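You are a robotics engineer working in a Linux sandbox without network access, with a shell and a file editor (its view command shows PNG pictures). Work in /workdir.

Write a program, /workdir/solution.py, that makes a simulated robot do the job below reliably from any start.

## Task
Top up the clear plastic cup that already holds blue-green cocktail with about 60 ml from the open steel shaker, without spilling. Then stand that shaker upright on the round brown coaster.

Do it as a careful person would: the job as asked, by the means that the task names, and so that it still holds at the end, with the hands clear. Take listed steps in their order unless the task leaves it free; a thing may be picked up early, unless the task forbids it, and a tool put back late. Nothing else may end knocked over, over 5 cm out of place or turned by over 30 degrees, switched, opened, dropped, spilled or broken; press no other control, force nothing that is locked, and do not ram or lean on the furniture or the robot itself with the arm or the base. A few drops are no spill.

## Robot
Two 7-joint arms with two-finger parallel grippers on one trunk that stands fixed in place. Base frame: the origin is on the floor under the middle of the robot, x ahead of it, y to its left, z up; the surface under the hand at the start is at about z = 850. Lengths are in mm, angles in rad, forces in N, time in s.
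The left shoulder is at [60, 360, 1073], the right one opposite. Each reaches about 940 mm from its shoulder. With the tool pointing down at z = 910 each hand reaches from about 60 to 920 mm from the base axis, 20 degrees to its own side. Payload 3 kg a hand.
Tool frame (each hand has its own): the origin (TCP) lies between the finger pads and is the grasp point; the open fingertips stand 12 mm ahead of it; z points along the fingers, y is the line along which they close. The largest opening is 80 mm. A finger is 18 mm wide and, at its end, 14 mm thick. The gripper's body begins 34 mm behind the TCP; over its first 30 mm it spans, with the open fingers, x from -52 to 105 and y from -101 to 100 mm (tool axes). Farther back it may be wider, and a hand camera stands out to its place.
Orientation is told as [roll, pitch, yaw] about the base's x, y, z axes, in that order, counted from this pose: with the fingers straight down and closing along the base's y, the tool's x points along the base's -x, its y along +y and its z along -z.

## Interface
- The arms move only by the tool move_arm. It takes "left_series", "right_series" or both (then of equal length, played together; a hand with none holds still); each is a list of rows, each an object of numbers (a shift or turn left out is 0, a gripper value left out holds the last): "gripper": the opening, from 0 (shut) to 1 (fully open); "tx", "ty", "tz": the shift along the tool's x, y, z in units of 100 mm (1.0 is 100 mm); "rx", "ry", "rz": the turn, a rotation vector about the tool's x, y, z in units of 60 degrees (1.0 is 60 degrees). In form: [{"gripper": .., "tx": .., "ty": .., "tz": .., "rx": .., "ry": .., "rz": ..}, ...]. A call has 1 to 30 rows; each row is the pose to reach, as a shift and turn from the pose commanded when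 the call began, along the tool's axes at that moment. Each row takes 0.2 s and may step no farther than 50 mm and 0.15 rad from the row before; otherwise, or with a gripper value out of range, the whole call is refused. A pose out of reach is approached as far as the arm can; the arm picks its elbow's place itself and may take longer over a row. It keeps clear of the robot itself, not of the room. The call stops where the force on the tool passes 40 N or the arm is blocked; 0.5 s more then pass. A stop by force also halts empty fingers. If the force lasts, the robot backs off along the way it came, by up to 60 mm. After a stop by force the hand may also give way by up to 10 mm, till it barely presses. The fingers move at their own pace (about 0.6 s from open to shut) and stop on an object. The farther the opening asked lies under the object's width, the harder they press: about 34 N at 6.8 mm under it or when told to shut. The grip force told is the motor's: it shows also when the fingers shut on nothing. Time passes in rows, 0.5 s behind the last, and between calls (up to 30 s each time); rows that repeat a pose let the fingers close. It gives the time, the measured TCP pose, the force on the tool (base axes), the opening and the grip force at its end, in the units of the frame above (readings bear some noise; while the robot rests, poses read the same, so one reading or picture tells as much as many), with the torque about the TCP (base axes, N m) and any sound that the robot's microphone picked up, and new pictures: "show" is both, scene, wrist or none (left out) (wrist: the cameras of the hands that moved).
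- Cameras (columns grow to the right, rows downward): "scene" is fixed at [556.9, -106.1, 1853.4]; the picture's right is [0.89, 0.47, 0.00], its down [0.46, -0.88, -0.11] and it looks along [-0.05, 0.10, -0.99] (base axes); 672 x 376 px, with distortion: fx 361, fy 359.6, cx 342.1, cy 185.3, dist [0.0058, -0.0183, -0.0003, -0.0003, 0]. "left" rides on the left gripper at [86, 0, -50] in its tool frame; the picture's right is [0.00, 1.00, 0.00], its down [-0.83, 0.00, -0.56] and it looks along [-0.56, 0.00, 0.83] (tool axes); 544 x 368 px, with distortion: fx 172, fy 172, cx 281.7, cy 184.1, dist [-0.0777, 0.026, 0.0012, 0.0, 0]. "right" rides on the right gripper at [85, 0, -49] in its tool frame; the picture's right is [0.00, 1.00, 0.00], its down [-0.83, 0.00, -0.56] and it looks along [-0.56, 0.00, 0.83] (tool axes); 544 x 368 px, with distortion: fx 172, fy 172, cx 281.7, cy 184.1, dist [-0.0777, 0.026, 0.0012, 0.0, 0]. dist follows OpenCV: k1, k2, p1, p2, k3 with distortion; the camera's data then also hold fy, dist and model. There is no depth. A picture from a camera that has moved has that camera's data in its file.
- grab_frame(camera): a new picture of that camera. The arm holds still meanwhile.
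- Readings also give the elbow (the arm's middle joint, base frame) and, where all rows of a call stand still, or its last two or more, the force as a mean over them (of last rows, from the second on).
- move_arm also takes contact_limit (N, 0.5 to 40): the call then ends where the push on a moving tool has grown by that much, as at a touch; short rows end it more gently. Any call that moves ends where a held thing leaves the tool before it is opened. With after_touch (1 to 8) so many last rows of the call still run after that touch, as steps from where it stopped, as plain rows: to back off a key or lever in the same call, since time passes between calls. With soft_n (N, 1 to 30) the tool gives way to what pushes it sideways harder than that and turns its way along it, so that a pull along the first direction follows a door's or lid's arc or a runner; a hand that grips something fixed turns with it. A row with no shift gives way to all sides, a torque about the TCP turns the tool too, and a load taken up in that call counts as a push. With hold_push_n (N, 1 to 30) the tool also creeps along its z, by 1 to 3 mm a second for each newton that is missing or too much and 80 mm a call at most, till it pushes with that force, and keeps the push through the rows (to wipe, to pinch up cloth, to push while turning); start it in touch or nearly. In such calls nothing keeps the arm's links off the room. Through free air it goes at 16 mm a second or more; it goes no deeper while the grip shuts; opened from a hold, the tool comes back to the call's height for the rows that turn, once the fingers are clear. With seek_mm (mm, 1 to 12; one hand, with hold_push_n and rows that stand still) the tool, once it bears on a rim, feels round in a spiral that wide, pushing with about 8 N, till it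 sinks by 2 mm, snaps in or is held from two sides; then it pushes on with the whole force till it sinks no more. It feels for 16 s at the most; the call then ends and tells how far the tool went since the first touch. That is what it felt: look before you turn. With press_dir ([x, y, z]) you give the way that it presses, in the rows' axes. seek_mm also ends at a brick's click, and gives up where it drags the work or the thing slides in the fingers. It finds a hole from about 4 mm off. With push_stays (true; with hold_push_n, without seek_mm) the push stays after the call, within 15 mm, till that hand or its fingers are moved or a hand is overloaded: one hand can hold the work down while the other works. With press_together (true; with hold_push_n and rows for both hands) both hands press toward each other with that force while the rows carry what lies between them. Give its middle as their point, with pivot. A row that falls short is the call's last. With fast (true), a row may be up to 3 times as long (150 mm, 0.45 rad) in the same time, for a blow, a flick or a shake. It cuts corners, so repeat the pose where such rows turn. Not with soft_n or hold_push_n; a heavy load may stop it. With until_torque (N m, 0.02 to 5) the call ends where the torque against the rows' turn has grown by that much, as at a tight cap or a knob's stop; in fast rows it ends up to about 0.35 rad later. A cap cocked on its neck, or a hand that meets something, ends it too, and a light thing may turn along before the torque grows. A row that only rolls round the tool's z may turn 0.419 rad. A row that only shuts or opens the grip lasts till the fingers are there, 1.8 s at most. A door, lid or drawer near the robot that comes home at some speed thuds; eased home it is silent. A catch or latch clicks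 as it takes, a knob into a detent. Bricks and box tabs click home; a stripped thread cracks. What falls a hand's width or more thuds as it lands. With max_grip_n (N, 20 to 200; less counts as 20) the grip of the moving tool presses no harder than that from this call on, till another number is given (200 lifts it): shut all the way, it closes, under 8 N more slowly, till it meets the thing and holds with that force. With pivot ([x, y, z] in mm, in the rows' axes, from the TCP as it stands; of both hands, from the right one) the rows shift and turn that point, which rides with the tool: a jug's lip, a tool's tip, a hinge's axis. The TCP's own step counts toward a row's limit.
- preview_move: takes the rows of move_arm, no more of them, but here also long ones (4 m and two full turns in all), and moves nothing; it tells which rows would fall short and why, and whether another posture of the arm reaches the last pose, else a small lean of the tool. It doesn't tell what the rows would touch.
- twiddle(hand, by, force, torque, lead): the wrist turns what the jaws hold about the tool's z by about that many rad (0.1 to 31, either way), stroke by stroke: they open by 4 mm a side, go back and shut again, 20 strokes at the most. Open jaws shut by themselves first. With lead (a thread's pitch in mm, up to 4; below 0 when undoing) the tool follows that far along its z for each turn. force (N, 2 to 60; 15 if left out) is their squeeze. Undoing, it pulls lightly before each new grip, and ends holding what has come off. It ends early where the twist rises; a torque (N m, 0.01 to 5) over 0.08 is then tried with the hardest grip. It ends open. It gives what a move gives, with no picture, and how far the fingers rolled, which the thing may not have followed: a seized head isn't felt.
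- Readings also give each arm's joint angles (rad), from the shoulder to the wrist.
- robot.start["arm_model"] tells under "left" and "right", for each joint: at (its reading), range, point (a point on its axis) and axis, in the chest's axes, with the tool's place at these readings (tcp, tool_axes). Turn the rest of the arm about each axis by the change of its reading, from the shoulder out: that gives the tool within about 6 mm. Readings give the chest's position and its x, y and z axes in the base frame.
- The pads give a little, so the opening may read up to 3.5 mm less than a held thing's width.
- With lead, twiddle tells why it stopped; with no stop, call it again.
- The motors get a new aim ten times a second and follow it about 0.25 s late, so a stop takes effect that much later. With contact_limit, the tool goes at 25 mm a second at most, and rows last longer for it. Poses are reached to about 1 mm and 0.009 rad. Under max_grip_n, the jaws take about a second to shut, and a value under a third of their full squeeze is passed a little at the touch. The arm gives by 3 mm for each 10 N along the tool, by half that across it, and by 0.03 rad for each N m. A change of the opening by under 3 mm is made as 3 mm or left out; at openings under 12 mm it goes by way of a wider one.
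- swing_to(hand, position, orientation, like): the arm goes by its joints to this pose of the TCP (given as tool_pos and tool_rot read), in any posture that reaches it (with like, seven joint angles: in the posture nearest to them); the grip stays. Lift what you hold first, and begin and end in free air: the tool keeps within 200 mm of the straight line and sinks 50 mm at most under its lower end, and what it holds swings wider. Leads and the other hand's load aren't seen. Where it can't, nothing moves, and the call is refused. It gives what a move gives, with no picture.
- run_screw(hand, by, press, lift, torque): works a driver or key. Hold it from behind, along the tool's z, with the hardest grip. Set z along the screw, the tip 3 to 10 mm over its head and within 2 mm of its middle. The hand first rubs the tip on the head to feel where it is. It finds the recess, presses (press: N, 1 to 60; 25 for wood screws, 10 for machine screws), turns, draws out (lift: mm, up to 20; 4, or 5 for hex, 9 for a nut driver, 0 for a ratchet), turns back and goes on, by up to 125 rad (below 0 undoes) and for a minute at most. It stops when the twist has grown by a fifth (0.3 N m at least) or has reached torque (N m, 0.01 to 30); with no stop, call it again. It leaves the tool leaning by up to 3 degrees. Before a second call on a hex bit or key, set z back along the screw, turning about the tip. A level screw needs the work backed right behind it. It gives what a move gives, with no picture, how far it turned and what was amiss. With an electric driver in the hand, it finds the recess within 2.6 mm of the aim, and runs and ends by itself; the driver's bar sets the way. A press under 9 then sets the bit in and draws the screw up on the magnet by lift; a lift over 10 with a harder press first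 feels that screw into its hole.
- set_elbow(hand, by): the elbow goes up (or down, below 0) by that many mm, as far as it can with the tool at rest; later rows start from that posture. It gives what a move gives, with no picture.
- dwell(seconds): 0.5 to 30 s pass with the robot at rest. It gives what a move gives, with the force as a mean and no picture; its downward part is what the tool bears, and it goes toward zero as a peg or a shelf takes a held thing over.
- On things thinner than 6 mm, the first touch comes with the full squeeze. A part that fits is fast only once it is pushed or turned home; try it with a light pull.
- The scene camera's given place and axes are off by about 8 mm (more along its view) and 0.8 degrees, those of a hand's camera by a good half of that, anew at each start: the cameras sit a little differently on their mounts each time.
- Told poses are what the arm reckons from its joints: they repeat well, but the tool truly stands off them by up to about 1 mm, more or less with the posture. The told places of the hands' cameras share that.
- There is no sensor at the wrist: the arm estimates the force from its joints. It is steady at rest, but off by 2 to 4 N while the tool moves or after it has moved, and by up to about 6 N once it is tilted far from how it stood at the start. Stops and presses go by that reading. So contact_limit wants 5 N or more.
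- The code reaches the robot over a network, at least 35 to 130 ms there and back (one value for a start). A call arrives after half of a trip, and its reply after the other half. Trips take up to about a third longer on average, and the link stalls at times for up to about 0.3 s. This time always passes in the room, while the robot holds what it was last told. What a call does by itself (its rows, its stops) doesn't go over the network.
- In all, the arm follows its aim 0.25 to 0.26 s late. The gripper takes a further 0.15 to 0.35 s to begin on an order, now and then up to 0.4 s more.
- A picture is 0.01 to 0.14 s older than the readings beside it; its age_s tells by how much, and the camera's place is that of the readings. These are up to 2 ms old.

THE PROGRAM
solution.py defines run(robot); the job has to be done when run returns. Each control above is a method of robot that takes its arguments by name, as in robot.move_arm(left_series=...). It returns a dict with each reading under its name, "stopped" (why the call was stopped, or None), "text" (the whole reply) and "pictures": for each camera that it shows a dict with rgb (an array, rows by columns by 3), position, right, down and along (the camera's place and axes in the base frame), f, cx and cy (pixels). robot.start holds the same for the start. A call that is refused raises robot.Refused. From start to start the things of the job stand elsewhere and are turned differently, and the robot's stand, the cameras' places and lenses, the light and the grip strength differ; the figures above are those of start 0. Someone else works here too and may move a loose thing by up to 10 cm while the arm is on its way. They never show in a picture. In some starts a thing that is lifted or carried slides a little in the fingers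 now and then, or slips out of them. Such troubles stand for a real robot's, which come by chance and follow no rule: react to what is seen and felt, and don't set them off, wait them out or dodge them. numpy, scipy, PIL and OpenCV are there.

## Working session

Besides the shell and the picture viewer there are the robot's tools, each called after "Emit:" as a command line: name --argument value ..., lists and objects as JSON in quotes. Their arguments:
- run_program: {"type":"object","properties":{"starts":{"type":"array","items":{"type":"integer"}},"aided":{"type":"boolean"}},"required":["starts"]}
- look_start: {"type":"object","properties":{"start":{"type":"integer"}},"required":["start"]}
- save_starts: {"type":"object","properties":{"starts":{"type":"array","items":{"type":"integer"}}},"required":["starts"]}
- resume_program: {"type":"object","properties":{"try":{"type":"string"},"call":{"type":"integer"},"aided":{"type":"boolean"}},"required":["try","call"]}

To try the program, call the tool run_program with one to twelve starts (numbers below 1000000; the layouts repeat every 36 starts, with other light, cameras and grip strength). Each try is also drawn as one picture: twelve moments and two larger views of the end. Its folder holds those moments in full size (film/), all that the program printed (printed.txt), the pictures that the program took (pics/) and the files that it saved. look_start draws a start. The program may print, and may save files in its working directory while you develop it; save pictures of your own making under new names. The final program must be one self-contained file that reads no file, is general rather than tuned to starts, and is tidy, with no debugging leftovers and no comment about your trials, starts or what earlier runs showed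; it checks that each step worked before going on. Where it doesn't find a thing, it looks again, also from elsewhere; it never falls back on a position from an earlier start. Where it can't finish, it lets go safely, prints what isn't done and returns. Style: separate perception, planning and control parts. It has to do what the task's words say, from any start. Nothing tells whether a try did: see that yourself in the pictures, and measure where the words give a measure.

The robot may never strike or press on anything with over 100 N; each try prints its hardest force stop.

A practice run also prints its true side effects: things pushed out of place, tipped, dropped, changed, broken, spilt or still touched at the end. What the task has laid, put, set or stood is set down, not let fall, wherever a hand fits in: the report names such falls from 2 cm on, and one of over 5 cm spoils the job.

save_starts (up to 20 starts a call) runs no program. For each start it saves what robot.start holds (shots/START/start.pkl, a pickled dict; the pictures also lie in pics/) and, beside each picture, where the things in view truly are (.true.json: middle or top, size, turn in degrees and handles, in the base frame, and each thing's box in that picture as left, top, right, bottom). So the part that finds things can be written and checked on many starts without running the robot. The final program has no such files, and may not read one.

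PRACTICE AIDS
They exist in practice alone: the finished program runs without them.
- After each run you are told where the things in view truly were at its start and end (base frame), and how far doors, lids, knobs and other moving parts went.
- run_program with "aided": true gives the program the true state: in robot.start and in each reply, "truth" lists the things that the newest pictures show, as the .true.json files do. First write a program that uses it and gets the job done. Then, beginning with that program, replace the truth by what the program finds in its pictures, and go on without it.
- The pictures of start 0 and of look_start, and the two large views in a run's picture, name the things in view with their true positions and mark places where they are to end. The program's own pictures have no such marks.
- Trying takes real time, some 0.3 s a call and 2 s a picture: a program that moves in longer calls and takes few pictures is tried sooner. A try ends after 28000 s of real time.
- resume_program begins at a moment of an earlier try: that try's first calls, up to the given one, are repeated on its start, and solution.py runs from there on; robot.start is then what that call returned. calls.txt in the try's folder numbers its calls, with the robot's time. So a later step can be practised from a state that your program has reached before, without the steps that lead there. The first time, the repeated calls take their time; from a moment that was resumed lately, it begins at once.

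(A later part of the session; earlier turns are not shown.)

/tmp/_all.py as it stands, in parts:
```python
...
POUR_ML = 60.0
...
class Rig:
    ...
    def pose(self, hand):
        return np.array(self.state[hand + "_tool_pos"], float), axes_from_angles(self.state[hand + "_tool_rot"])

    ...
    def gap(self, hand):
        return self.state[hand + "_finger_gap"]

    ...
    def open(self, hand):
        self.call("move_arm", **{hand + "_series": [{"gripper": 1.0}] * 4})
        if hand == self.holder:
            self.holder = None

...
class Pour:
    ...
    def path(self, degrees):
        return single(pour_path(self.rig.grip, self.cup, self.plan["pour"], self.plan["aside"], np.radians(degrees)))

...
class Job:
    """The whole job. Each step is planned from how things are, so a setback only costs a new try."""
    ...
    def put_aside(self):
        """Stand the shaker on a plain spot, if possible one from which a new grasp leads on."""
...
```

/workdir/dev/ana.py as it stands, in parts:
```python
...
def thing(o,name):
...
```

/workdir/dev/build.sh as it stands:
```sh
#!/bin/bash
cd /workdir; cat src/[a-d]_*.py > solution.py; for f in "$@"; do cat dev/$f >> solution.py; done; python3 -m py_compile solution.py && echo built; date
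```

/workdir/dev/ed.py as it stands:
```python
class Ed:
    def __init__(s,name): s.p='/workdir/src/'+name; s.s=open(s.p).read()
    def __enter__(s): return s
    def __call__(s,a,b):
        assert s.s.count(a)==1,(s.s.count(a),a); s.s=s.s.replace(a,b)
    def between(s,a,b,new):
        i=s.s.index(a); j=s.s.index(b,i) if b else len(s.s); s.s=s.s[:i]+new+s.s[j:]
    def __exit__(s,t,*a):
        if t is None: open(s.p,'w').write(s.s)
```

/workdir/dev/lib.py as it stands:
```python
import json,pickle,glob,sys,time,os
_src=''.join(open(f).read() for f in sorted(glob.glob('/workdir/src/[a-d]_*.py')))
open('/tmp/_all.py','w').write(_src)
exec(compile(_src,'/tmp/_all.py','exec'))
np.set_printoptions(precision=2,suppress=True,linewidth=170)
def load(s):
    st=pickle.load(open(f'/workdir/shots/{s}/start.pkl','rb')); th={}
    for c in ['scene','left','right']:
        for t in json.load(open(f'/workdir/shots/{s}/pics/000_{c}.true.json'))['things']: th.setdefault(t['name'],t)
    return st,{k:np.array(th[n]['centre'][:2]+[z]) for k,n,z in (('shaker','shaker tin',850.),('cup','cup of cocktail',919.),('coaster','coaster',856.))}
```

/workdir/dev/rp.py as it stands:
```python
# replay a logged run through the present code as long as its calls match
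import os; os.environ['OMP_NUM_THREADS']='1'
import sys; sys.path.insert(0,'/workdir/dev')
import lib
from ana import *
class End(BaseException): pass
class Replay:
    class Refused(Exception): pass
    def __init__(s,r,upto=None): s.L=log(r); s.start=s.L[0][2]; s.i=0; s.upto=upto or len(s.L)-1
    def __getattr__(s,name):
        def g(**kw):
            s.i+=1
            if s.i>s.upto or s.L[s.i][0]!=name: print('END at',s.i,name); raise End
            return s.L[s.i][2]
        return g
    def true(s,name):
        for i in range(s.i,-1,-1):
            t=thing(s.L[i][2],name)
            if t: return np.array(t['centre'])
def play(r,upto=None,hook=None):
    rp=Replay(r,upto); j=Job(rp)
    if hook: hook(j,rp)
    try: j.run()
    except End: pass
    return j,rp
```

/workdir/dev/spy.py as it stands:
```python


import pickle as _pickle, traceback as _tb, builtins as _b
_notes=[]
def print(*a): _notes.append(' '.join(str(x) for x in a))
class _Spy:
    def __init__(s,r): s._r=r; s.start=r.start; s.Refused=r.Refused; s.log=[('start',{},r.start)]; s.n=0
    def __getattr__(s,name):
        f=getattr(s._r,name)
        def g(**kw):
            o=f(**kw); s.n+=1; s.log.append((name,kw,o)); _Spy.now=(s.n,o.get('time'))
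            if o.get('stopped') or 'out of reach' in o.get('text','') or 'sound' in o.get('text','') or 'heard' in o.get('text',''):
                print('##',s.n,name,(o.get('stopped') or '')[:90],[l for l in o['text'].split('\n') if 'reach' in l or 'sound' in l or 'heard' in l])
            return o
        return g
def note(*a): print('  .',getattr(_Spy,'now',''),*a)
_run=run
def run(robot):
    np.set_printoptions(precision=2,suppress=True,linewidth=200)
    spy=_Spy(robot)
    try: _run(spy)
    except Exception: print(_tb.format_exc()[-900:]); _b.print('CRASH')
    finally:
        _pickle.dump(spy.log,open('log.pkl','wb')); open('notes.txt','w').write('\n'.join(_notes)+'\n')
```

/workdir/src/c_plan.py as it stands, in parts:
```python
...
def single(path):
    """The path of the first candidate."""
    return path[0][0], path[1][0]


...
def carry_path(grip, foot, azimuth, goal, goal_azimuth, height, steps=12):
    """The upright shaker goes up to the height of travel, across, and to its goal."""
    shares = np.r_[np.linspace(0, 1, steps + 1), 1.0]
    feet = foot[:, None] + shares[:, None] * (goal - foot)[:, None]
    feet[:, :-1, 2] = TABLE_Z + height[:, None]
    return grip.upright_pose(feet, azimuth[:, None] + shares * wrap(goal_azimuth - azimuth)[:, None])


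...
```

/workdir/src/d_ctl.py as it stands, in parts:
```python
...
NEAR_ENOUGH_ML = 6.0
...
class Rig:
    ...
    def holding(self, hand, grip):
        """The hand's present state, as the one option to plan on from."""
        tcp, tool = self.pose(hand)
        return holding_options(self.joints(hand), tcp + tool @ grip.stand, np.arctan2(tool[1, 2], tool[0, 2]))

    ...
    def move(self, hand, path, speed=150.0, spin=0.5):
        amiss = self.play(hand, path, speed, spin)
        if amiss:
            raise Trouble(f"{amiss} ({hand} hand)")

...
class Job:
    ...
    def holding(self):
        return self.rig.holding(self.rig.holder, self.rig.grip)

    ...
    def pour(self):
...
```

```bash
cd /workdir && cat > /tmp/a.py <<'E'
import sys; sys.path.insert(0,'/workdir/dev')
from rp import *
r=sys.argv[1]; h=sys.argv[2]
def hook(j,rp):
    c=j.rig.call; last=[None]
    def g(control,**kw):
        o=c(control,**kw); t=thing(o,'shaker tin'); cu=thing(o,'cup of cocktail'); co=thing(o,'coaster')
        if j.rig.holder or rp.i>100:
            tcp,tool=j.rig.pose(h); G=j.rig.grip
            err=(tcp+tool@(G.foot+70*G.axis)-t['centre']).round(0) if t else None
            key=(str(err),cu and cu['centre'],co and co['centre'])
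            if control!='grab_frame' or key!=last[0]: print(rp.i,control[:4],o.get('time'),tcp.round(),'gap',j.rig.gap(h),'F',np.round(j.rig.state[h+'_force']),'grip',np.array([G.rise,G.aside,np.degrees(G.lean)]).round(),'err',err,t and (t['centre'][2],t['tilt']),cu and cu['centre'][:2],co and co['centre'][:2])
            last[0]=key
        return o
    j.rig.call=g
play(r,None,hook)
E
python3 /tmp/a.py 012_start20 right | grep -v "grab" | cut -c1-190
```

```text
22 move 51.7 [ 805. -147. 1006.] gap 75.9 F [ 0.  1. -4.] grip [0. 0. 0.] err [-0.  1.  1.] (1019.0, 0) [756.0, -302.0] [796.0, 126.0]
23 move 53.6 [ 768. -202. 1007.] gap 75.9 F [ 1.  1. -1.] grip [0. 0. 0.] err [-0.  1.  0.] (1020.0, 1) [756.0, -302.0] [796.0, 126.0]
24 move 55.2 [ 750. -227. 1007.] gap 79.8 F [ 1. -1. -2.] grip [0. 0. 0.] err [-0.  2. 37.] (983.0, 9) [756.0, -304.0] [796.0, 126.0]
Setback: the shaker slid down in the fingers (right hand).
26 move 58.5 [ 751. -228. 1038.] gap 79.8 F [ 0. -0. -3.] grip [-31.   0.   0.] err [-1.  2.  6.] (1014.0, 9) [756.0, -304.0] [796.0, 126.0]
27 move 59.6 [ 729. -250. 1037.] gap 79.8 F [ 2.  0. -2.] grip [-31.   0.   0.] err [-0.  2.  6.] (1014.0, 9) [756.0, -304.0] [796.0, 126.0]
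28 move 60.6 [ 708. -271. 1038.] gap 79.8 F [ 1.  1. -2.] grip [-31.   0.   0.] err [-0.  3.  6.] (1014.0, 9) [756.0, -304.0] [796.0, 126.0]
29 move 61.6 [ 688. -294. 1038.] gap 79.8 F [ 2.  1. -2.] grip [-31.   0.   0.] err [0. 3. 6.] (1014.0, 9) [756.0, -304.0] [796.0, 126.0]
30 move 62.6 [ 667. -314. 1038.] gap 79.8 F [ 1.  1. -2.] grip [-31.   0.   0.] err [-1.  2.  6.] (1014.0, 9) [756.0, -304.0] [796.0, 126.0]
31 move 63.7 [ 646. -337. 1038.] gap 79.8 F [ 1.  0. -0.] grip [-31.   0.   0.] err [0. 2. 6.] (1014.0, 9) [756.0, -304.0] [796.0, 126.0]
32 move 65.5 [ 645. -338.  968.] gap 79.8 F [ 0. -1. -1.] grip [-31.   0.   0.] err [-1.  3.  6.] (944.0, 9) [756.0, -304.0] [796.0, 126.0]
33 swin 69.2 [ 645. -337.  968.] gap 79.8 F [ 0.  0. -3.] grip [-31.   0.   0.] err [-1.  2.  6.] (945.0, 9) [756.0, -304.0] [796.0, 126.0]
34 move 71.8 [ 645. -338.  968.] gap 79.8 F [-0.  1. -2.] grip [-31.   0.   0.] err [-0.  2.  6.] (944.0, 9) [756.0, -304.0] [796.0, 126.0]
36 move 74.9 [ 664. -332.  967.] gap 79.8 F [-0. -0. -2.] grip [-31.   0.   0.] err [3. 3. 5.] (945.0, 43) [756.0, -304.0] [796.0, 126.0]
38 move 77.0 [ 678. -326.  975.] gap 79.8 F [-1.  0. -2.] grip [-31.  -6.  10.] err [ 4. 11.  2.] (957.0, 58) [756.0, -304.0] [796.0, 126.0]
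40 move 78.8 [ 687. -321.  974.] gap 79.8 F [-2. -1. -2.] grip [-33.  -3.  10.] err [3. 8. 2.] (959.0, 66) [756.0, -304.0] [796.0, 126.0]
42 move 79.8 [ 687. -320.  975.] gap 79.8 F [ 1. -0. -2.] grip [-33.  -3.  10.] err [2. 8. 2.] (960.0, 68) [756.0, -304.0] [796.0, 126.0]
44 move 81.0 [ 690. -319.  974.] gap 79.8 F [ 0.  1. -2.] grip [-34.  -1.   8.] err [1. 6. 2.] (960.0, 70) [756.0, -304.0] [796.0, 126.0]
46 move 82.0 [ 691. -320.  974.] gap 79.8 F [-0.  1. -2.] grip [-34.  -1.   8.] err [1. 6. 2.] (961.0, 72) [756.0, -304.0] [796.0, 126.0]
48 move 83.0 [ 690. -319.  975.] gap 79.8 F [ 0.  1. -2.] grip [-34.  -1.   8.] err [1. 6. 2.] (962.0, 74) [756.0, -304.0] [796.0, 126.0]
50 move 84.0 [ 693. -320.  976.] gap 79.8 F [-0.  1. -2.] grip [-34.  -1.   8.] err [1. 6. 2.] (964.0, 76) [756.0, -304.0] [796.0, 126.0]
52 move 85.0 [ 694. -318.  976.] gap 79.8 F [-0.  1. -1.] grip [-34.  -1.   8.] err [2. 7. 2.] (965.0, 78) [756.0, -304.0] [796.0, 126.0]
54 move 85.9 [ 696. -317.  978.] gap 79.4 F [ 1.  1. -3.] grip [-36.  -2.   9.] err [-2.  7.  3.] (966.0, 76) [756.0, -304.0] [796.0, 126.0]
56 move 86.9 [ 693. -318.  975.] gap 79.4 F [ 1.  0. -1.] grip [-34.  -0.   7.] err [-0.  5.  3.] (963.0, 76) [756.0, -304.0] [796.0, 126.0]
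58 move 87.9 [ 694. -318.  976.] gap 79.4 F [ 0.  2. -2.] grip [-34.  -0.   7.] err [0. 5. 3.] (964.0, 77) [756.0, -304.0] [796.0, 126.0]
60 move 88.9 [ 695. -318.  976.] gap 79.4 F [ 0.  2. -3.] grip [-34.  -0.   7.] err [0. 5. 3.] (965.0, 78) [756.0, -304.0] [796.0, 126.0]
62 move 89.9 [ 695. -318.  977.] gap 79.4 F [-0.  1. -3.] grip [-34.  -0.   7.] err [1. 6. 3.] (966.0, 79) [756.0, -304.0] [796.0, 126.0]
64 move 90.9 [ 695. -317.  976.] gap 79.4 F [-1.  1. -2.] grip [-34.  -0.   7.] err [0. 6. 3.] (965.0, 80) [756.0, -304.0] [796.0, 126.0]
66 move 91.9 [ 697. -316.  977.] gap 79.4 F [ 0.  1. -2.] grip [-34.  -0.   7.] err [1. 5. 3.] (967.0, 81) [756.0, -304.0] [796.0, 126.0]
68 move 92.9 [ 697. -317.  977.] gap 79.4 F [ 1.  1. -3.] grip [-34.  -0.   7.] err [1. 5. 3.] (967.0, 82) [756.0, -304.0] [796.0, 126.0]
70 move 94.3 [ 690. -318.  973.] gap 79.4 F [ 1.  0. -2.] grip [-34.  -0.   7.] err [-0.  6.  4.] (958.0, 68) [756.0, -304.0] [796.0, 126.0]
71 dwel 95.5 [ 690. -319.  973.] gap 79.4 F [ 1.  1. -2.] grip [-34.  -0.   7.] err [-1.  5.  4.] (958.0, 68) [756.0, -304.0] [796.0, 126.0]
73 move 97.7 [ 697. -318.  977.] gap 79.4 F [-0.  2. -2.] grip [-34.  -0.   7.] err [1. 6. 3.] (967.0, 82) [756.0, -304.0] [796.0, 126.0]
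75 move 98.7 [ 697. -316.  978.] gap 79.4 F [-0.  0. -2.] grip [-34.  -0.   7.] err [0. 5. 3.] (968.0, 83) [756.0, -304.0] [796.0, 126.0]
77 move 99.7 [ 699. -316.  978.] gap 79.4 F [ 0.  0. -1.] grip [-34.  -0.   7.] err [1. 6. 3.] (969.0, 84) [756.0, -304.0] [796.0, 126.0]
79 move 101.1 [ 690. -319.  973.] gap 79.4 F [ 1.  1. -1.] grip [-34.  -0.   7.] err [-0.  5.  4.] (958.0, 70) [756.0, -304.0] [796.0, 126.0]
80 dwel 102.3 [ 690. -319.  973.] gap 79.4 F [ 1.  0. -2.] grip [-34.  -0.   7.] err [-0.  5.  4.] (958.0, 70) [756.0, -304.0] [796.0, 126.0]
82 move 106.5 [ 639. -337.  974.] gap 79.4 F [-0. -0. -0.] grip [-34.  -0.   7.] err [-5.  3.  3.] (951.0, 6) [756.0, -304.0] [796.0, 126.0]
84 move 109.0 [ 639. -337.  974.] gap 79.4 F [2. 0. 1.] grip [-34.  -0.   7.] err [-5.  3.  3.] (951.0, 6) [756.0, -304.0] [796.0, 126.0]
85 swin 112.7 [ 639. -337.  974.] gap 79.4 F [ 0.  1. -1.] grip [-34.  -0.   7.] err [-4.  3.  3.] (951.0, 6) [756.0, -304.0] [796.0, 126.0]
88 move 115.0 [ 638. -337. 1040.] gap 79.4 F [ 0. -0. -3.] grip [-34.  -0.   7.] err [-5.  4.  2.] (1017.0, 5) [756.0, -304.0] [796.0, 126.0]
89 move 116.0 [ 650. -304. 1039.] gap 79.4 F [-0. -2. -1.] grip [-34.  -0.   7.] err [-5.  3.  2.] (1017.0, 6) [756.0, -304.0] [796.0, 126.0]
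90 move 117.0 [ 663. -272. 1040.] gap 79.4 F [-1. -2. -2.] grip [-34.  -0.   7.] err [-5.  3.  2.] (1018.0, 6) [756.0, -304.0] [796.0, 126.0]
91 move 118.1 [ 674. -238. 1039.] gap 79.4 F [-1. -2. -0.] grip [-34.  -0.   7.] err [-5.  4.  2.] (1017.0, 6) [756.0, -304.0] [796.0, 126.0]
92 move 119.1 [ 685. -206. 1040.] gap 79.4 F [-0. -1. -0.] grip [-34.  -0.   7.] err [-6.  3.  2.] (1018.0, 5) [756.0, -304.0] [796.0, 126.0]
93 move 122.1 [ 721. -109. 1040.] gap 78.8 F [ 1. -1. -1.] grip [-34.  -0.   7.] err [-6.  2. -3.] (1023.0, 7) [756.0, -304.0] [796.0, 126.0]
94 move 124.3 [ 755.   -9. 1039.] gap 78.8 F [-1. -2. -0.] grip [-34.  -0.   7.] err [-6.  2. -4.] (1023.0, 6) [756.0, -304.0] [796.0, 126.0]
95 move 126.1 [ 767.   24. 1040.] gap 78.8 F [-1. -2. -2.] grip [-34.  -0.   7.] err [-7.  1. -4.] (1023.0, 7) [756.0, -304.0] [796.0, 126.0]
96 move 127.1 [ 778.   56. 1039.] gap 78.8 F [-1. -3. -2.] grip [-34.  -0.   7.] err [-7.  2. -4.] (1023.0, 6) [756.0, -304.0] [796.0, 126.0]
97 move 128.1 [ 790.   89. 1039.] gap 78.8 F [-0. -1. -0.] grip [-34.  -0.   7.] err [-6.  2. -4.] (1023.0, 7) [756.0, -304.0] [796.0, 126.0]
98 move 129.1 [ 801.  122. 1041.] gap 78.8 F [-1. -3. -1.] grip [-34.  -0.   7.] err [-7.  1. -3.] (1024.0, 7) [756.0, -304.0] [796.0, 126.0]
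99 move 131.0 [802. 123. 969.] gap 78.8 F [ 1. -1.  2.] grip [-34.  -0.   7.] err [-7.  2. -4.] (953.0, 6) [756.0, -304.0] [796.0, 126.0]
100 swin 134.5 [802. 122. 969.] gap 78.8 F [ 1. -1. -1.] grip [-34.  -0.   7.] err [-6.  1. -4.] (953.0, 7) [756.0, -304.0] [796.0, 126.0]
101 move 136.4 [802. 122. 970.] gap 78.8 F [ 1. -1. -0.] grip [-34.  -0.   7.] err [-6.  1. -4.] (953.0, 7) [756.0, -304.0] [796.0, 126.0]
104 move 137.9 [801. 124. 958.] gap 78.8 F [ 0. -0.  0.] grip [-34.  -0.   7.] err [-7.  1. -3.] (941.0, 6) [756.0, -304.0] [796.0, 126.0]
105 move 141.3 [801. 124. 945.] gap 78.8 F [ 1. -1.  2.] grip [-34.  -0.   7.] err [-7.  2. -4.] (929.0, 6) [756.0, -304.0] [797.0, 126.0]
106 move 142.7 [801. 123. 945.] gap 80.1 F [ 0. -2.  1.] grip [-34.  -0.   7.] err [-3.  1. -2.] (927.0, 3) [756.0, -304.0] [797.0, 125.0]
107 move 144.7 [801. 123. 912.] gap 80.1 F [-0. -1.  3.] grip [-34.  -0.   7.] err [ -5.   1. -35.] (926.0, 0) [756.0, -304.0] [802.0, 125.0]
108 move 146.9 [767. 127. 912.] gap 80.1 F [ 0. -1. -0.] grip [-34.  -0.   7.] err [-40.   5. -34.] (926.0, 0) [756.0, -304.0] [802.0, 125.0]
109 move 150.0 [ 701.  136. 1083.] gap 80.1 F [ 1. -2. -0.] grip [-34.  -0.   7.] err [-105.   13.  137.] (926.0, 0) [756.0, -304.0] [802.0, 125.0]
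112 move 152.2 [ 688.  108. 1134.] gap 80.1 F [-1. -0.  0.] grip [-34.  -0.   7.] err [-118.  -14.  187.] (926.0, 0) [756.0, -304.0] [802.0, 125.0]
113 move 153.9 [ 673.   79. 1184.] gap 80.1 F [0. 0. 0.] grip [-34.  -0.   7.] err [-133.  -44.  238.] (926.0, 0) [756.0, -304.0] [802.0, 125.0]
114 swin 157.0 [ 400. -470. 1230.] gap 80.1 F [ 1.  2. -0.] grip [-34.  -0.   7.] err [-390. -593.  299.] (926.0, 0) [756.0, -304.0] [802.0, 125.0]
115 move 159.4 [ 400. -470. 1230.] gap 80.1 F [ 1.  0. -0.] grip [-34.  -0.   7.] err [-390. -592.  299.] (926.0, 0) [756.0, -304.0] [802.0, 125.0]
116 swin 162.5 [ 400. -470. 1230.] gap 80.1 F [ 1.  1. -1.] grip [-34.  -0.   7.] err [-390. -592.  299.] (926.0, 0) [756.0, -304.0] [802.0, 125.0]
Poured about 69 ml.
```

```bash
cd /workdir && python3 - <<'E'
import sys; sys.path.insert(0,'/workdir/dev')
from ed import Ed
with Ed('c_plan.py') as e:
    e('''LOW_CARRY, HIGH_CARRY = 30.0, 100.0  # height of the shaker's foot over the counter
''','''# Heights of the shaker's foot over the counter, to pass beside the cup and over it. They leave room
# for the shaker to slide down till its tapered wall wedges between the fingers.
LOW_CARRY, HIGH_CARRY = 55.0, 125.0
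''')
    e('AFTERFLOW_S = 0.9 ','AFTERFLOW_S = 0.65 ')
with Ed('d_ctl.py') as e:
    e('NEAR_ENOUGH_ML = 6.0','NEAR_ENOUGH_ML = 8.0  # a second pour gives more than twice what is missing then')
    e('if fit.share < 0.12:','if fit.share < 0.08:')
    e.between('        """Carry the shaker upright, feeling','    def pour(self):','''        """Lift the shaker, carry it upright and lower it; after each of these the fingers tell of a slip."""
        rig, now = self.rig, self.holding()
        tcp, tool = single(carry_path(rig.grip, now["foot"], now["azimuth"], goal[None], azimuth, height))
        for part in (slice(0, 1), slice(1, -1), slice(-1, None)):
            rig.move(rig.holder, (tcp[part], tool[part]), speed=100.0, spin=0.45)

''')
    e('if abs(added - POUR_ML) > 2 * NEAR_ENOUGH_ML:','if abs(added - POUR_ML) > 1.5 * NEAR_ENOUGH_ML:')
E
timeout 570 python3 dev/off.py $(seq 0 35) | sed 's/survey:0//g; s/inspect_cup:0//; s/look_at\/[rl]:[01]//g; s/calls.*off/off/; s/Poured about//'
```

```text
0 t=103 off 0 |    take:9(left) pour:2  put_on_coaster:1  55 ml.
1 t=101 off 0 |    take:6(left) pour:2  put_on_coaster:1  55 ml.
2 t=100 off 0 |    take:4(left) pour:1  put_on_coaster:1  55 ml.
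3 t=102 off 0 |    take:8(left) pour:1  put_on_coaster:1  55 ml.
4 t=101 off 0 |    take:6(left) pour:1  put_on_coaster:1  55 ml.
5 t=99 off 0 |    take:7(left) pour:1  put_on_coaster:1  55 ml.
6 t=105 off 0 |    take:3(right) pour:1  put_on_coaster:1  55 ml.
7 t=105 off 0 |    take:7(left) pour:1  put_on_coaster:0  55 ml.
8 t=104 off 0 |    take:4(left) pour:1  put_on_coaster:1  55 ml.
9 t=102 off 0 |    take:3(left) pour:1  put_on_coaster:1  55 ml.
10 t=103 off 0 |    take:5(left) pour:1  put_on_coaster:1  55 ml.
11 t=135 off 0 |    take:2(right) pour:1 put_aside:1 put_on_coaster:1  take:1(left)  put_on_coaster:1  55 ml.
12 t=103 off 0 |    take:7(left) pour:1  put_on_coaster:1  55 ml.
13 t=103 off 0 |    take:7(left) pour:1  put_on_coaster:1  55 ml.
14 t=104 off 0 |    take:7(left) pour:1  put_on_coaster:1  55 ml.
15 t=103 off 0 |    take:7(left) pour:1  put_on_coaster:1  55 ml.
16 t=103 off 0 |    take:7(left) pour:1  put_on_coaster:1  55 ml.
17 t=102 off 0 |    take:6(left) pour:1  put_on_coaster:1  55 ml.
18 t=108 off 0 |    take:8(left) pour:1  put_on_coaster:1  55 ml.
19 t=101 off 0 |    take:6(left) pour:1  put_on_coaster:1  55 ml.
20 t=106 off 0 |    take:3(right) pour:1  put_on_coaster:0  55 ml.
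21 t=102 off 0 |    take:10(right) pour:1  put_on_coaster:0  55 ml.
22 t=102 off 0 |    take:7(left) pour:1  put_on_coaster:1  55 ml.
23 t=102 off 0 |    take:5(left) pour:1  put_on_coaster:1  55 ml.
24 t=103 off 0 |    take:6(left) pour:1  put_on_coaster:1  55 ml.
25 t=104 off 0 |    take:4(right) pour:2  put_on_coaster:1  55 ml.
26 t=102 off 0 |    take:8(left) pour:1  put_on_coaster:1  55 ml.
27 t=104 off 0 |    take:8(left) pour:1  put_on_coaster:1  55 ml.
28 t=104 off 0 |    take:7(left) pour:1  put_on_coaster:1  55 ml.
29 t=103 off 0 |    take:6(left) pour:2  put_on_coaster:1  55 ml.
30 t=104 off 0 |    take:5(left) pour:1  put_on_coaster:1  55 ml.
31 t=141 off 0 |    take:2(right) pour:1 put_aside:1 put_on_coaster:1  take:1(left)  put_on_coaster:1  55 ml.
32 t=104 off 0 |    take:7(left) pour:1  put_on_coaster:1  55 ml.
33 t=104 off 0 |    take:7(left) pour:1  put_on_coaster:1  55 ml.
34 t=103 off 0 |    take:7(left) pour:1  put_on_coaster:1  55 ml.
35 t=105 off 0 |    take:4(right) pour:2  put_on_coaster:1  55 ml.
```

```bash
cd /workdir && cat > dev/inj.py <<'E'


def _once(obj,name,f):
    orig=getattr(obj,name)
    def g(*a,**k):
        setattr(obj,name,orig); return f(orig,*a,**k)
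    setattr(obj,name,g)
def _run(robot):
    job=Job(robot); import zlib
    def walk(x):
        if isinstance(x,dict):
            if x.get('name')=='shaker tin': return x
            x=list(x.values())
        if isinstance(x,(list,tuple)):
            for v in x:
                r=walk(v)
                if r: return r
    mode=MODES.get(int(walk(robot.start['truth'])['centre'][0]),''); print('mode',mode)
    if 'A' in mode:
        def f(orig): job.seen['shaker'].place+=[-55,60,0]; return orig()
        _once(job,'take',f)
    if 'B' in mode:
        def f(orig):
            def l(o,name,views): job.seen['coaster'].place+=[-60,-55,0]; return True
            _once(job,'locate',l); return orig()
        _once(job,'put_on_coaster',f)
    if 'C' in mode:
        def f(orig):
            def l(o,name,views): job.seen['cup'].place+=[0,45,0]; return True
            _once(job,'locate',l); return orig()
        _once(job,'pour',f)
    if 'D' in mode:
        def f(orig,spot,az): return orig(spot+[12,12,0],az)
        _once(job,'set_down',f)
    if 'E' in mode:
        _once(job,'pour',lambda o: job.put_aside())
    job.run()
E
python3 - <<'E'
import sys; sys.path.insert(0,'/workdir/dev')
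from lib import *
m={30:'AB',32:'CD',33:'EB',34:'AD'}
open('/workdir/dev/inj.py','a').write('MODES='+repr({int(load(s)[1]['shaker'][0]):v for s,v in m.items()})+'\n')
for s in (30,32,33,34,20,15): print(s,load(s)[1])
E
dev/build.sh spy.py inj.py
```

```text
30 {'shaker': array([858., -18., 850.]), 'cup': array([ 606., -252.,  919.]), 'coaster': array([841., 232., 856.])}
32 {'shaker': array([618., -80., 850.]), 'cup': array([ 656., -202.,  919.]), 'coaster': array([352., 221., 856.])}
33 {'shaker': array([493., -98., 850.]), 'cup': array([ 706., -252.,  919.]), 'coaster': array([485., 170., 856.])}
34 {'shaker': array([747., -57., 850.]), 'cup': array([ 606., -252.,  919.]), 'coaster': array([828., 240., 856.])}
20 {'shaker': array([ 809., -150.,  850.]), 'cup': array([ 756., -302.,  919.]), 'coaster': array([796., 126., 856.])}
15 {'shaker': array([ 559., -122.,  850.]), 'cup': array([ 706., -252.,  919.]), 'coaster': array([534., 146., 856.])}
built
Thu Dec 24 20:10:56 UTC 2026
```

Emit:
run_program --starts '[30,32,33,34,20,15]' --aided true

```text
start 30: the program ran to its end; ended at 143 s after 105 calls; force stops 0; side effects: none; picture: runs/013_start30/film.png
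truly, at the start (base frame, mm): shaker tin middle [858.0, -18.0, 920.0], turned -25.0 degrees; cup of cocktail middle [606.0, -252.0, 882.0], turned -90.0 degrees; coaster middle [841.0, 232.0, 853.0], turned -33.0 degrees; fifth lane carriage middle [584.0, -258.0, 843.0], slid to 600.0 (shut 0.0, open 674.0); third lane button middle [338.0, 292.0, 853.0], slid to -0.0 (shut 0.0, open 3.0)
truly, at the end (base frame, mm): shaker tin middle [843.0, 233.0, 926.0], turned -28.0 degrees; cup of cocktail middle [606.0, -252.0, 882.0], turned -90.0 degrees; coaster middle [841.0, 232.0, 853.0], turned -33.0 degrees; second lane button middle [374.0, 574.0, 853.0], slid to -0.0 (shut 0.0, open 3.0); sixth lane button middle [392.0, -605.0, 853.0], slid to -0.0 (shut 0.0, open 3.0); fifth lane button middle [358.0, -310.0, 853.0], slid to -0.0 (shut 0.0, open 3.0); third lane button middle [338.0, 292.0, 853.0], slid to -0.0 (shut 0.0, open 3.0)
truly, parts that move: fifth lane carriage slides from 0 (shut) to 674 (open) mm: 600 at the start, 600 to 600 on the way, 600 at the end; third lane button slides from 0 (shut) to 3 (open) mm: -0 at the start, -0 to -0 on the way, -0 at the end; sixth lane button slides from 0 (shut) to 3 (open) mm: -0 at the start, -0 to -0 on the way, -0 at the end; fifth lane button slides from 0 (shut) to 3 (open) mm: -0 at the start, -0 to -0 on the way, -0 at the end; second lane button slides from 0 (shut) to 3 (open) mm: -0 at the start, -0 to -0 on the way, -0 at the end; fourth lane carriage slides from 0 (shut) to 685 (open) mm: 0 at the start, 0 to 0 on the way, 0 at the end; sixth lane carriage slides from 0 (shut) to 684 (open) mm: 0 at the start, 0 to 0 on the way, 0 at the end; fourth lane button slides from 0 (shut) to 3 (open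) mm: -0 at the start, -0 to -0 on the way, -0 at the end

start 32: the program ran to its end; ended at 180 s after 128 calls; force stops 0; side effects: none; picture: runs/013_start32/film.png
truly, at the start (base frame, mm): shaker tin middle [618.0, -80.0, 920.0], turned 158.0 degrees; cup of cocktail middle [656.0, -202.0, 882.0], turned -90.0 degrees; coaster middle [352.0, 221.0, 853.0], turned 18.0 degrees; fifth lane carriage middle [634.0, -208.0, 843.0], slid to 600.0 (shut 0.0, open 674.0); fifth lane button middle [408.0, -260.0, 853.0], slid to -0.0 (shut 0.0, open 3.0); fourth lane button middle [384.0, 44.0, 853.0], slid to -0.0 (shut 0.0, open 3.0)
truly, at the end (base frame, mm): shaker tin middle [352.0, 222.0, 926.0], turned 127.0 degrees; cup of cocktail middle [656.0, -202.0, 882.0], turned -90.0 degrees; coaster middle [352.0, 220.0, 853.0], turned 18.0 degrees; sixth lane button middle [442.0, -555.0, 853.0], slid to -0.0 (shut 0.0, open 3.0); third lane button middle [388.0, 342.0, 853.0], slid to -0.0 (shut 0.0, open 3.0); fifth lane button middle [408.0, -260.0, 853.0], slid to -0.0 (shut 0.0, open 3.0)
truly, parts that move: fifth lane carriage slides from 0 (shut) to 674 (open) mm: 600 at the start, 600 to 600 on the way, 600 at the end; fifth lane button slides from 0 (shut) to 3 (open) mm: -0 at the start, -0 to -0 on the way, -0 at the end; fourth lane button slides from 0 (shut) to 3 (open) mm: -0 at the start, -0 to -0 on the way, -0 at the end; sixth lane button slides from 0 (shut) to 3 (open) mm: -0 at the start, -0 to -0 on the way, -0 at the end; third lane button slides from 0 (shut) to 3 (open) mm: -0 at the start, -0 to -0 on the way, -0 at the end; second lane button slides from 0 (shut) to 3 (open) mm: -0 at the start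, -0 to -0 on the way, -0 at the end

start 33: the program ran to its end; ended at 137 s after 96 calls; force stops 0; side effects: none; picture: runs/013_start33/film.png
truly, at the start (base frame, mm): shaker tin middle [493.0, -98.0, 920.0], turned 107.0 degrees; cup of cocktail middle [706.0, -252.0, 882.0], turned -90.0 degrees; coaster middle [485.0, 170.0, 853.0], turned 79.0 degrees; fifth lane button middle [458.0, -310.0, 853.0], slid to -0.0 (shut 0.0, open 3.0); third lane button middle [438.0, 292.0, 853.0], slid to -0.0 (shut 0.0, open 3.0); fourth lane button middle [434.0, -6.0, 853.0], slid to -0.0 (shut 0.0, open 3.0); fifth lane carriage middle [684.0, -258.0, 843.0], slid to 600.0 (shut 0.0, open 674.0)
truly, at the end (base frame, mm): shaker tin middle [484.0, 161.0, 926.0], turned 85.0 degrees; cup of cocktail middle [706.0, -252.0, 882.0], turned -90.0 degrees; coaster middle [485.0, 166.0, 853.0], turned 79.0 degrees; second lane button middle [474.0, 574.0, 853.0], slid to -0.0 (shut 0.0, open 3.0); sixth lane button middle [492.0, -605.0, 853.0], slid to -0.0 (shut 0.0, open 3.0); fifth lane button middle [458.0, -310.0, 853.0], slid to -0.0 (shut 0.0, open 3.0); third lane button middle [438.0, 292.0, 853.0], slid to -0.0 (shut 0.0, open 3.0)
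truly, parts that move: fifth lane button slides from 0 (shut) to 3 (open) mm: -0 at the start, -0 to -0 on the way, -0 at the end; third lane button slides from 0 (shut) to 3 (open) mm: -0 at the start, -0 to -0 on the way, -0 at the end; fourth lane button slides from 0 (shut) to 3 (open) mm: -0 at the start, -0 to -0 on the way, -0 at the end; fifth lane carriage slides from 0 (shut) to 674 (open) mm: 600 at the start, 600 to 600 on the way, 600 at the end; sixth lane button slides from 0 (shut) to 3 (open) mm: -0 at the start, -0 to -0 on the way, -0 at the end; second lane button slides from 0 (shut) to 3 (open) mm: -0 at the start, -0 to -0 on the way, -0 at the end

start 34: the program ran to its end; ended at 185 s after 128 calls; force stops 0; side effects: none; picture: runs/013_start34/film.png
truly, at the start (base frame, mm): shaker tin middle [747.0, -57.0, 920.0], turned -146.0 degrees; cup of cocktail middle [606.0, -252.0, 882.0], turned -90.0 degrees; coaster middle [828.0, 240.0, 853.0], turned -98.0 degrees; fifth lane carriage middle [584.0, -258.0, 843.0], slid to 600.0 (shut 0.0, open 674.0); fifth lane button middle [358.0, -310.0, 853.0], slid to -0.0 (shut 0.0, open 3.0); third lane button middle [338.0, 292.0, 853.0], slid to -0.0 (shut 0.0, open 3.0); fourth lane button middle [334.0, -6.0, 853.0], slid to -0.0 (shut 0.0, open 3.0)
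truly, at the end (base frame, mm): shaker tin middle [830.0, 239.0, 926.0], turned -149.0 degrees; cup of cocktail middle [606.0, -252.0, 882.0], turned -90.0 degrees; coaster middle [832.0, 239.0, 853.0], turned -98.0 degrees; second lane button middle [374.0, 574.0, 853.0], slid to -0.0 (shut 0.0, open 3.0); sixth lane button middle [392.0, -605.0, 853.0], slid to -0.0 (shut 0.0, open 3.0); fifth lane button middle [358.0, -310.0, 853.0], slid to -0.0 (shut 0.0, open 3.0); third lane button middle [338.0, 292.0, 853.0], slid to -0.0 (shut 0.0, open 3.0)
truly, parts that move: fifth lane carriage slides from 0 (shut) to 674 (open) mm: 600 at the start, 600 to 600 on the way, 600 at the end; fifth lane button slides from 0 (shut) to 3 (open) mm: -0 at the start, -0 to -0 on the way, -0 at the end; third lane button slides from 0 (shut) to 3 (open) mm: -0 at the start, -0 to -0 on the way, -0 at the end; fourth lane button slides from 0 (shut) to 3 (open) mm: -0 at the start, -0 to -0 on the way, -0 at the end; sixth lane button slides from 0 (shut) to 3 (open) mm: -0 at the start, -0 to -0 on the way, -0 at the end; second lane button slides from 0 (shut) to 3 (open) mm: -0 at the start, -0 to -0 on the way, -0 at the end; third lane carriage slides from 0 (shut) to 671 (open) mm: 0 at the start, 0 to 0 on the way, 0 at the end; fourth lane carriage slides from 0 (shut) to 685 (open) mm: 0 at the start, 0 to 0 on the way, 0 at the end

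start 20: the program ran to its end; ended at 145 s after 93 calls; force stops 0; side effects: none; picture: runs/013_start20/film.png
truly, at the start (base frame, mm): shaker tin middle [809.0, -150.0, 920.0], turned -4.0 degrees; cup of cocktail middle [756.0, -302.0, 882.0], turned -90.0 degrees; coaster middle [796.0, 126.0, 853.0], turned -12.0 degrees; third lane button middle [488.0, 242.0, 853.0], slid to -0.0 (shut 0.0, open 3.0); fourth lane button middle [484.0, -56.0, 853.0], slid to -0.0 (shut 0.0, open 3.0); fifth lane button middle [508.0, -360.0, 853.0], slid to -0.0 (shut 0.0, open 3.0); fifth lane carriage middle [734.0, -308.0, 843.0], slid to 600.0 (shut 0.0, open 674.0)
truly, at the end (base frame, mm): shaker tin middle [803.0, 125.0, 926.0], turned 28.0 degrees; cup of cocktail middle [756.0, -302.0, 882.0], turned -90.0 degrees; coaster middle [797.0, 126.0, 853.0], turned -12.0 degrees; second lane button middle [524.0, 524.0, 853.0], slid to -0.0 (shut 0.0, open 3.0); fifth lane button middle [508.0, -360.0, 853.0], slid to -0.0 (shut 0.0, open 3.0); sixth lane button middle [542.0, -655.0, 853.0], slid to -0.0 (shut 0.0, open 3.0)
truly, parts that move: third lane button slides from 0 (shut) to 3 (open) mm: -0 at the start, -0 to -0 on the way, -0 at the end; fourth lane button slides from 0 (shut) to 3 (open) mm: -0 at the start, -0 to -0 on the way, -0 at the end; fifth lane button slides from 0 (shut) to 3 (open) mm: -0 at the start, -0 to -0 on the way, -0 at the end; fifth lane carriage slides from 0 (shut) to 674 (open) mm: 600 at the start, 600 to 600 on the way, 600 at the end; sixth lane button slides from 0 (shut) to 3 (open) mm: -0 at the start, -0 to -0 on the way, -0 at the end; second lane button slides from 0 (shut) to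 3 (open) mm: -0 at the start, -0 to -0 on the way, -0 at the end

start 15: the program ran to its end; ended at 124 s after 84 calls; force stops 0; side effects: none; picture: runs/013_start15/film.png
truly, at the start (base frame, mm): shaker tin middle [559.0, -122.0, 920.0], turned -177.0 degrees; cup of cocktail middle [706.0, -252.0, 882.0], turned -90.0 degrees; coaster middle [534.0, 146.0, 853.0], turned -146.0 degrees; fifth lane carriage middle [684.0, -258.0, 843.0], slid to 600.0 (shut 0.0, open 674.0); fifth lane button middle [458.0, -310.0, 853.0], slid to -0.0 (shut 0.0, open 3.0); fourth lane button middle [434.0, -6.0, 853.0], slid to -0.0 (shut 0.0, open 3.0); third lane button middle [438.0, 292.0, 853.0], slid to -0.0 (shut 0.0, open 3.0)
truly, at the end (base frame, mm): shaker tin middle [538.0, 134.0, 926.0], turned -176.0 degrees; cup of cocktail middle [706.0, -252.0, 882.0], turned -90.0 degrees; coaster middle [535.0, 145.0, 853.0], turned -146.0 degrees; second lane button middle [474.0, 574.0, 853.0], slid to -0.0 (shut 0.0, open 3.0); sixth lane button middle [492.0, -605.0, 853.0], slid to -0.0 (shut 0.0, open 3.0); fifth lane button middle [458.0, -310.0, 853.0], slid to -0.0 (shut 0.0, open 3.0); third lane button middle [438.0, 292.0, 853.0], slid to -0.0 (shut 0.0, open 3.0)
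truly, parts that move: fifth lane carriage slides from 0 (shut) to 674 (open) mm: 600 at the start, 600 to 600 on the way, 600 at the end; fifth lane button slides from 0 (shut) to 3 (open) mm: -0 at the start, -0 to -0 on the way, -0 at the end; fourth lane button slides from 0 (shut) to 3 (open) mm: -0 at the start, -0 to -0 on the way, -0 at the end; third lane button slides from 0 (shut) to 3 (open) mm: -0 at the start, -0 to -0 on the way, -0 at the end; sixth lane button slides from 0 (shut) to 3 (open) mm: -0 at the start, -0 to -0 on the way, -0 at the end; second lane button slides from 0 (shut) to 3 (open) mm: -0 at the start, -0 to -0 on the way, -0 at the end
```

```bash
cd /workdir && for r in runs/013_*; do echo "== $r $(grep -v 'changed by as much' $r/notes.txt | cut -c1-200 | tr '\n' '|')"; done; python3 dev/ev.py $(cd runs; ls -d 013_*) | cut -c1-170; python3 /tmp/a.py 013_start15 left | grep -v "grab" | cut -c1-190 | awk 'NR<8 || $1>62' | head -30
```

```text
== runs/013_start15 mode |Setback: the shaker slid down in the fingers (left hand).|Poured about 60 ml.|
== runs/013_start20 mode |Poured about 60 ml.|
== runs/013_start30 mode AB|Setback: the shaker does not stand where it was seen.|Setback: the coaster is not where it was seen.|Poured about 57 ml.|
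== runs/013_start32 mode CD|Setback: the cup is not where it was seen.|Setback: the shaker stands off the coaster's middle.|Poured about 57 ml.|
== runs/013_start33 mode EB|Setback: the shaker slid down in the fingers (left hand).|Setback: the coaster is not where it was seen.|Poured about 58 ml.|
== runs/013_start34 mode AD|Setback: the shaker does not stand where it was seen.|Setback: the shaker stands off the coaster's middle.|Setback: the shaker slid down in the fingers (left hand).|Poured about 56 ml.|
013_start15
   GRASP left 20 39.7 c [14.2  0.4  5.2] gap 74.9 40.3 tilt 0 0 z 920.0
   slip left 22 44.2 c [-23.2  -0.4   9.1] gap 80.0 39.6 tilt 4 0 z 937.0
   slip left 25 50.5 c [-18.4   0.5   9.3] gap 79.2 37.2 tilt 5 0 z 982.0
   slip left 34 63.9 c [-18.8   0.3   8.9] gap 79.2 37.6 tilt 61 58 z 956.0
   slip left 61 82.6 c [-10.4  -0.1  10. ] gap 78.4 33.6 tilt 2 0 z 965.0
013_start20
   GRASP right 20 41.9 c [14.1  0.3  4.7] gap 75.9 34.9 tilt 0 0 z 920.0
   slip right 64 88.4 c [13.8  0.4  7.4] gap 74.9 31.3 tilt 69 69 z 957.0
   slip right 81 122.2 c [17.5 -0.2  8.1] gap 74.5 29.7 tilt 1 0 z 927.0
013_start30
   GRASP left 28 50.5 c [14.   0.4  5.6] gap 75.1 34.8 tilt 0 0 z 920.0
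013_start32
   GRASP left 20 40.8 c [13.5  0.6  4.3] gap 76.2 35.8 tilt 0 0 z 920.0
   GRASP left 108 150.3 c [13.8  0.6  5. ] gap 75.5 36.0 tilt 0 0 z 926.0
013_start33
   GRASP left 20 37.7 c [13.8  0.2  4.9] gap 75.4 35.2 tilt 0 0 z 920.0
   slip left 21 46.6 c [-24.4  -0.1   9.3] gap 79.8 34.5 tilt 2 0 z 936.0
   slip left 86 117.0 c [-19.7  -0.4   8.4] gap 79.2 33.3 tilt 3 0 z 943.0
  MOVED coaster 89 move_arm 123.7 [485. 169. 853.] [485. 166. 853.] 0 L [484.6, 169.0, 912.6] R [391.0, 51.4, 1003.0]
013_start34
   GRASP left 28 55.6 c [13.2  0.   4.4] gap 76.7 19.8 tilt 0 0 z 920.0
   slip left 31 61.8 c [9.3 0.3 4.4] gap 77.2 20.2 tilt 3 0 z 970.0
   GRASP left 103 148.2 c [14.1  0.   4.5] gap 75.6 20.1 tilt 0 0 z 926.0
   slip left 106 150.9 c [-23.7   0.9   9.7] gap 79.9 20.0 tilt 3 0 z 937.0
   slip left 119 167.6 c [-23.8   0.3  10.9] gap 79.9 20.3 tilt 1 0 z 926.0
22 move 44.2 [ 557. -116.  961.] gap 80.0 F [ 1.  2. -3.] grip [0. 0. 0.] err [-1.  1. 37.] (937.0, 4) [706.0, -252.0] [534.0, 146.0]
Setback: the shaker slid down in the fingers (left hand).
24 move 47.3 [ 557. -117. 1003.] gap 80.0 F [-0.  2. -2.] grip [-41.   0.   0.] err [-0.  0. -3.] (979.0, 4) [706.0, -252.0] [534.0, 146.0]
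25 move 50.5 [ 757. -148. 1001.] gap 79.2 F [-1.  1. -3.] grip [-41.   0.   0.] err [-0.  2. -8.] (982.0, 5) [706.0, -252.0] [534.0, 146.0]
26 move 51.6 [ 758. -148.  978.] gap 79.2 F [ 2. -0. -4.] grip [-41.   0.   0.] err [-0.  1. -8.] (958.0, 5) [706.0, -252.0] [534.0, 146.0]
27 swin 55.5 [ 758. -148.  978.] gap 79.2 F [ 1. -1. -2.] grip [-41.   0.   0.] err [-0.  1. -8.] (958.0, 5) [706.0, -252.0] [534.0, 146.0]
28 move 57.3 [ 758. -148.  978.] gap 79.2 F [ 2.  1. -2.] grip [-41.   0.   0.] err [-0.  1. -8.] (958.0, 5) [706.0, -252.0] [534.0, 146.0]
63 move 84.9 [ 757. -142.  976.] gap 78.4 F [ 2.  1. -3.] grip [-36.   1.   6.] err [ -2.   5. -11.] (965.0, 2) [706.0, -252.0] [534.0, 146.0]
64 swin 88.6 [ 757. -142.  976.] gap 78.4 F [-2.  0. -4.] grip [-36.   1.   6.] err [ -2.   5. -11.] (964.0, 2) [706.0, -252.0] [534.0, 146.0]
67 move 90.2 [ 757. -143.  998.] gap 78.4 F [ 2. -2. -4.] grip [-36.   1.   6.] err [ -2.   6. -11.] (986.0, 3) [706.0, -252.0] [534.0, 146.0]
68 move 94.8 [539. 138. 997.] gap 78.4 F [ 1. -0. -3.] grip [-36.   1.   6.] err [ -2.   6. -10.] (985.0, 3) [706.0, -252.0] [534.0, 146.0]
69 move 95.6 [537. 136. 996.] gap 78.4 F [ 2.  2. -2.] grip [-36.   1.   6.] err [ -2.   6. -10.] (984.0, 3) [706.0, -252.0] [534.0, 146.0]
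70 swin 98.8 [538. 137. 996.] gap 78.4 F [-0.  1. -4.] grip [-36.   1.   6.] err [ -1.   5. -10.] (984.0, 3) [706.0, -252.0] [534.0, 146.0]
71 move 100.7 [537. 137. 996.] gap 78.4 F [-0.  0. -2.] grip [-36.   1.   6.] err [ -2.   5. -10.] (984.0, 3) [706.0, -252.0] [534.0, 146.0]
74 move 103.1 [536. 143. 960.] gap 78.4 F [ 2.  2. -2.] grip [-36.   1.   6.] err [ -2.   5. -10.] (948.0, 3) [706.0, -252.0] [534.0, 146.0]
75 move 107.3 [536. 143. 939.] gap 78.4 F [1. 2. 0.] grip [-36.   1.   6.] err [ -3.   5. -10.] (927.0, 2) [706.0, -252.0] [535.0, 145.0]
76 move 108.7 [536. 143. 939.] gap 80.0 F [1. 1. 0.] grip [-36.   1.   6.] err [-2.  5. -9.] (926.0, 0) [706.0, -252.0] [535.0, 145.0]
Poured about 60 ml.
```

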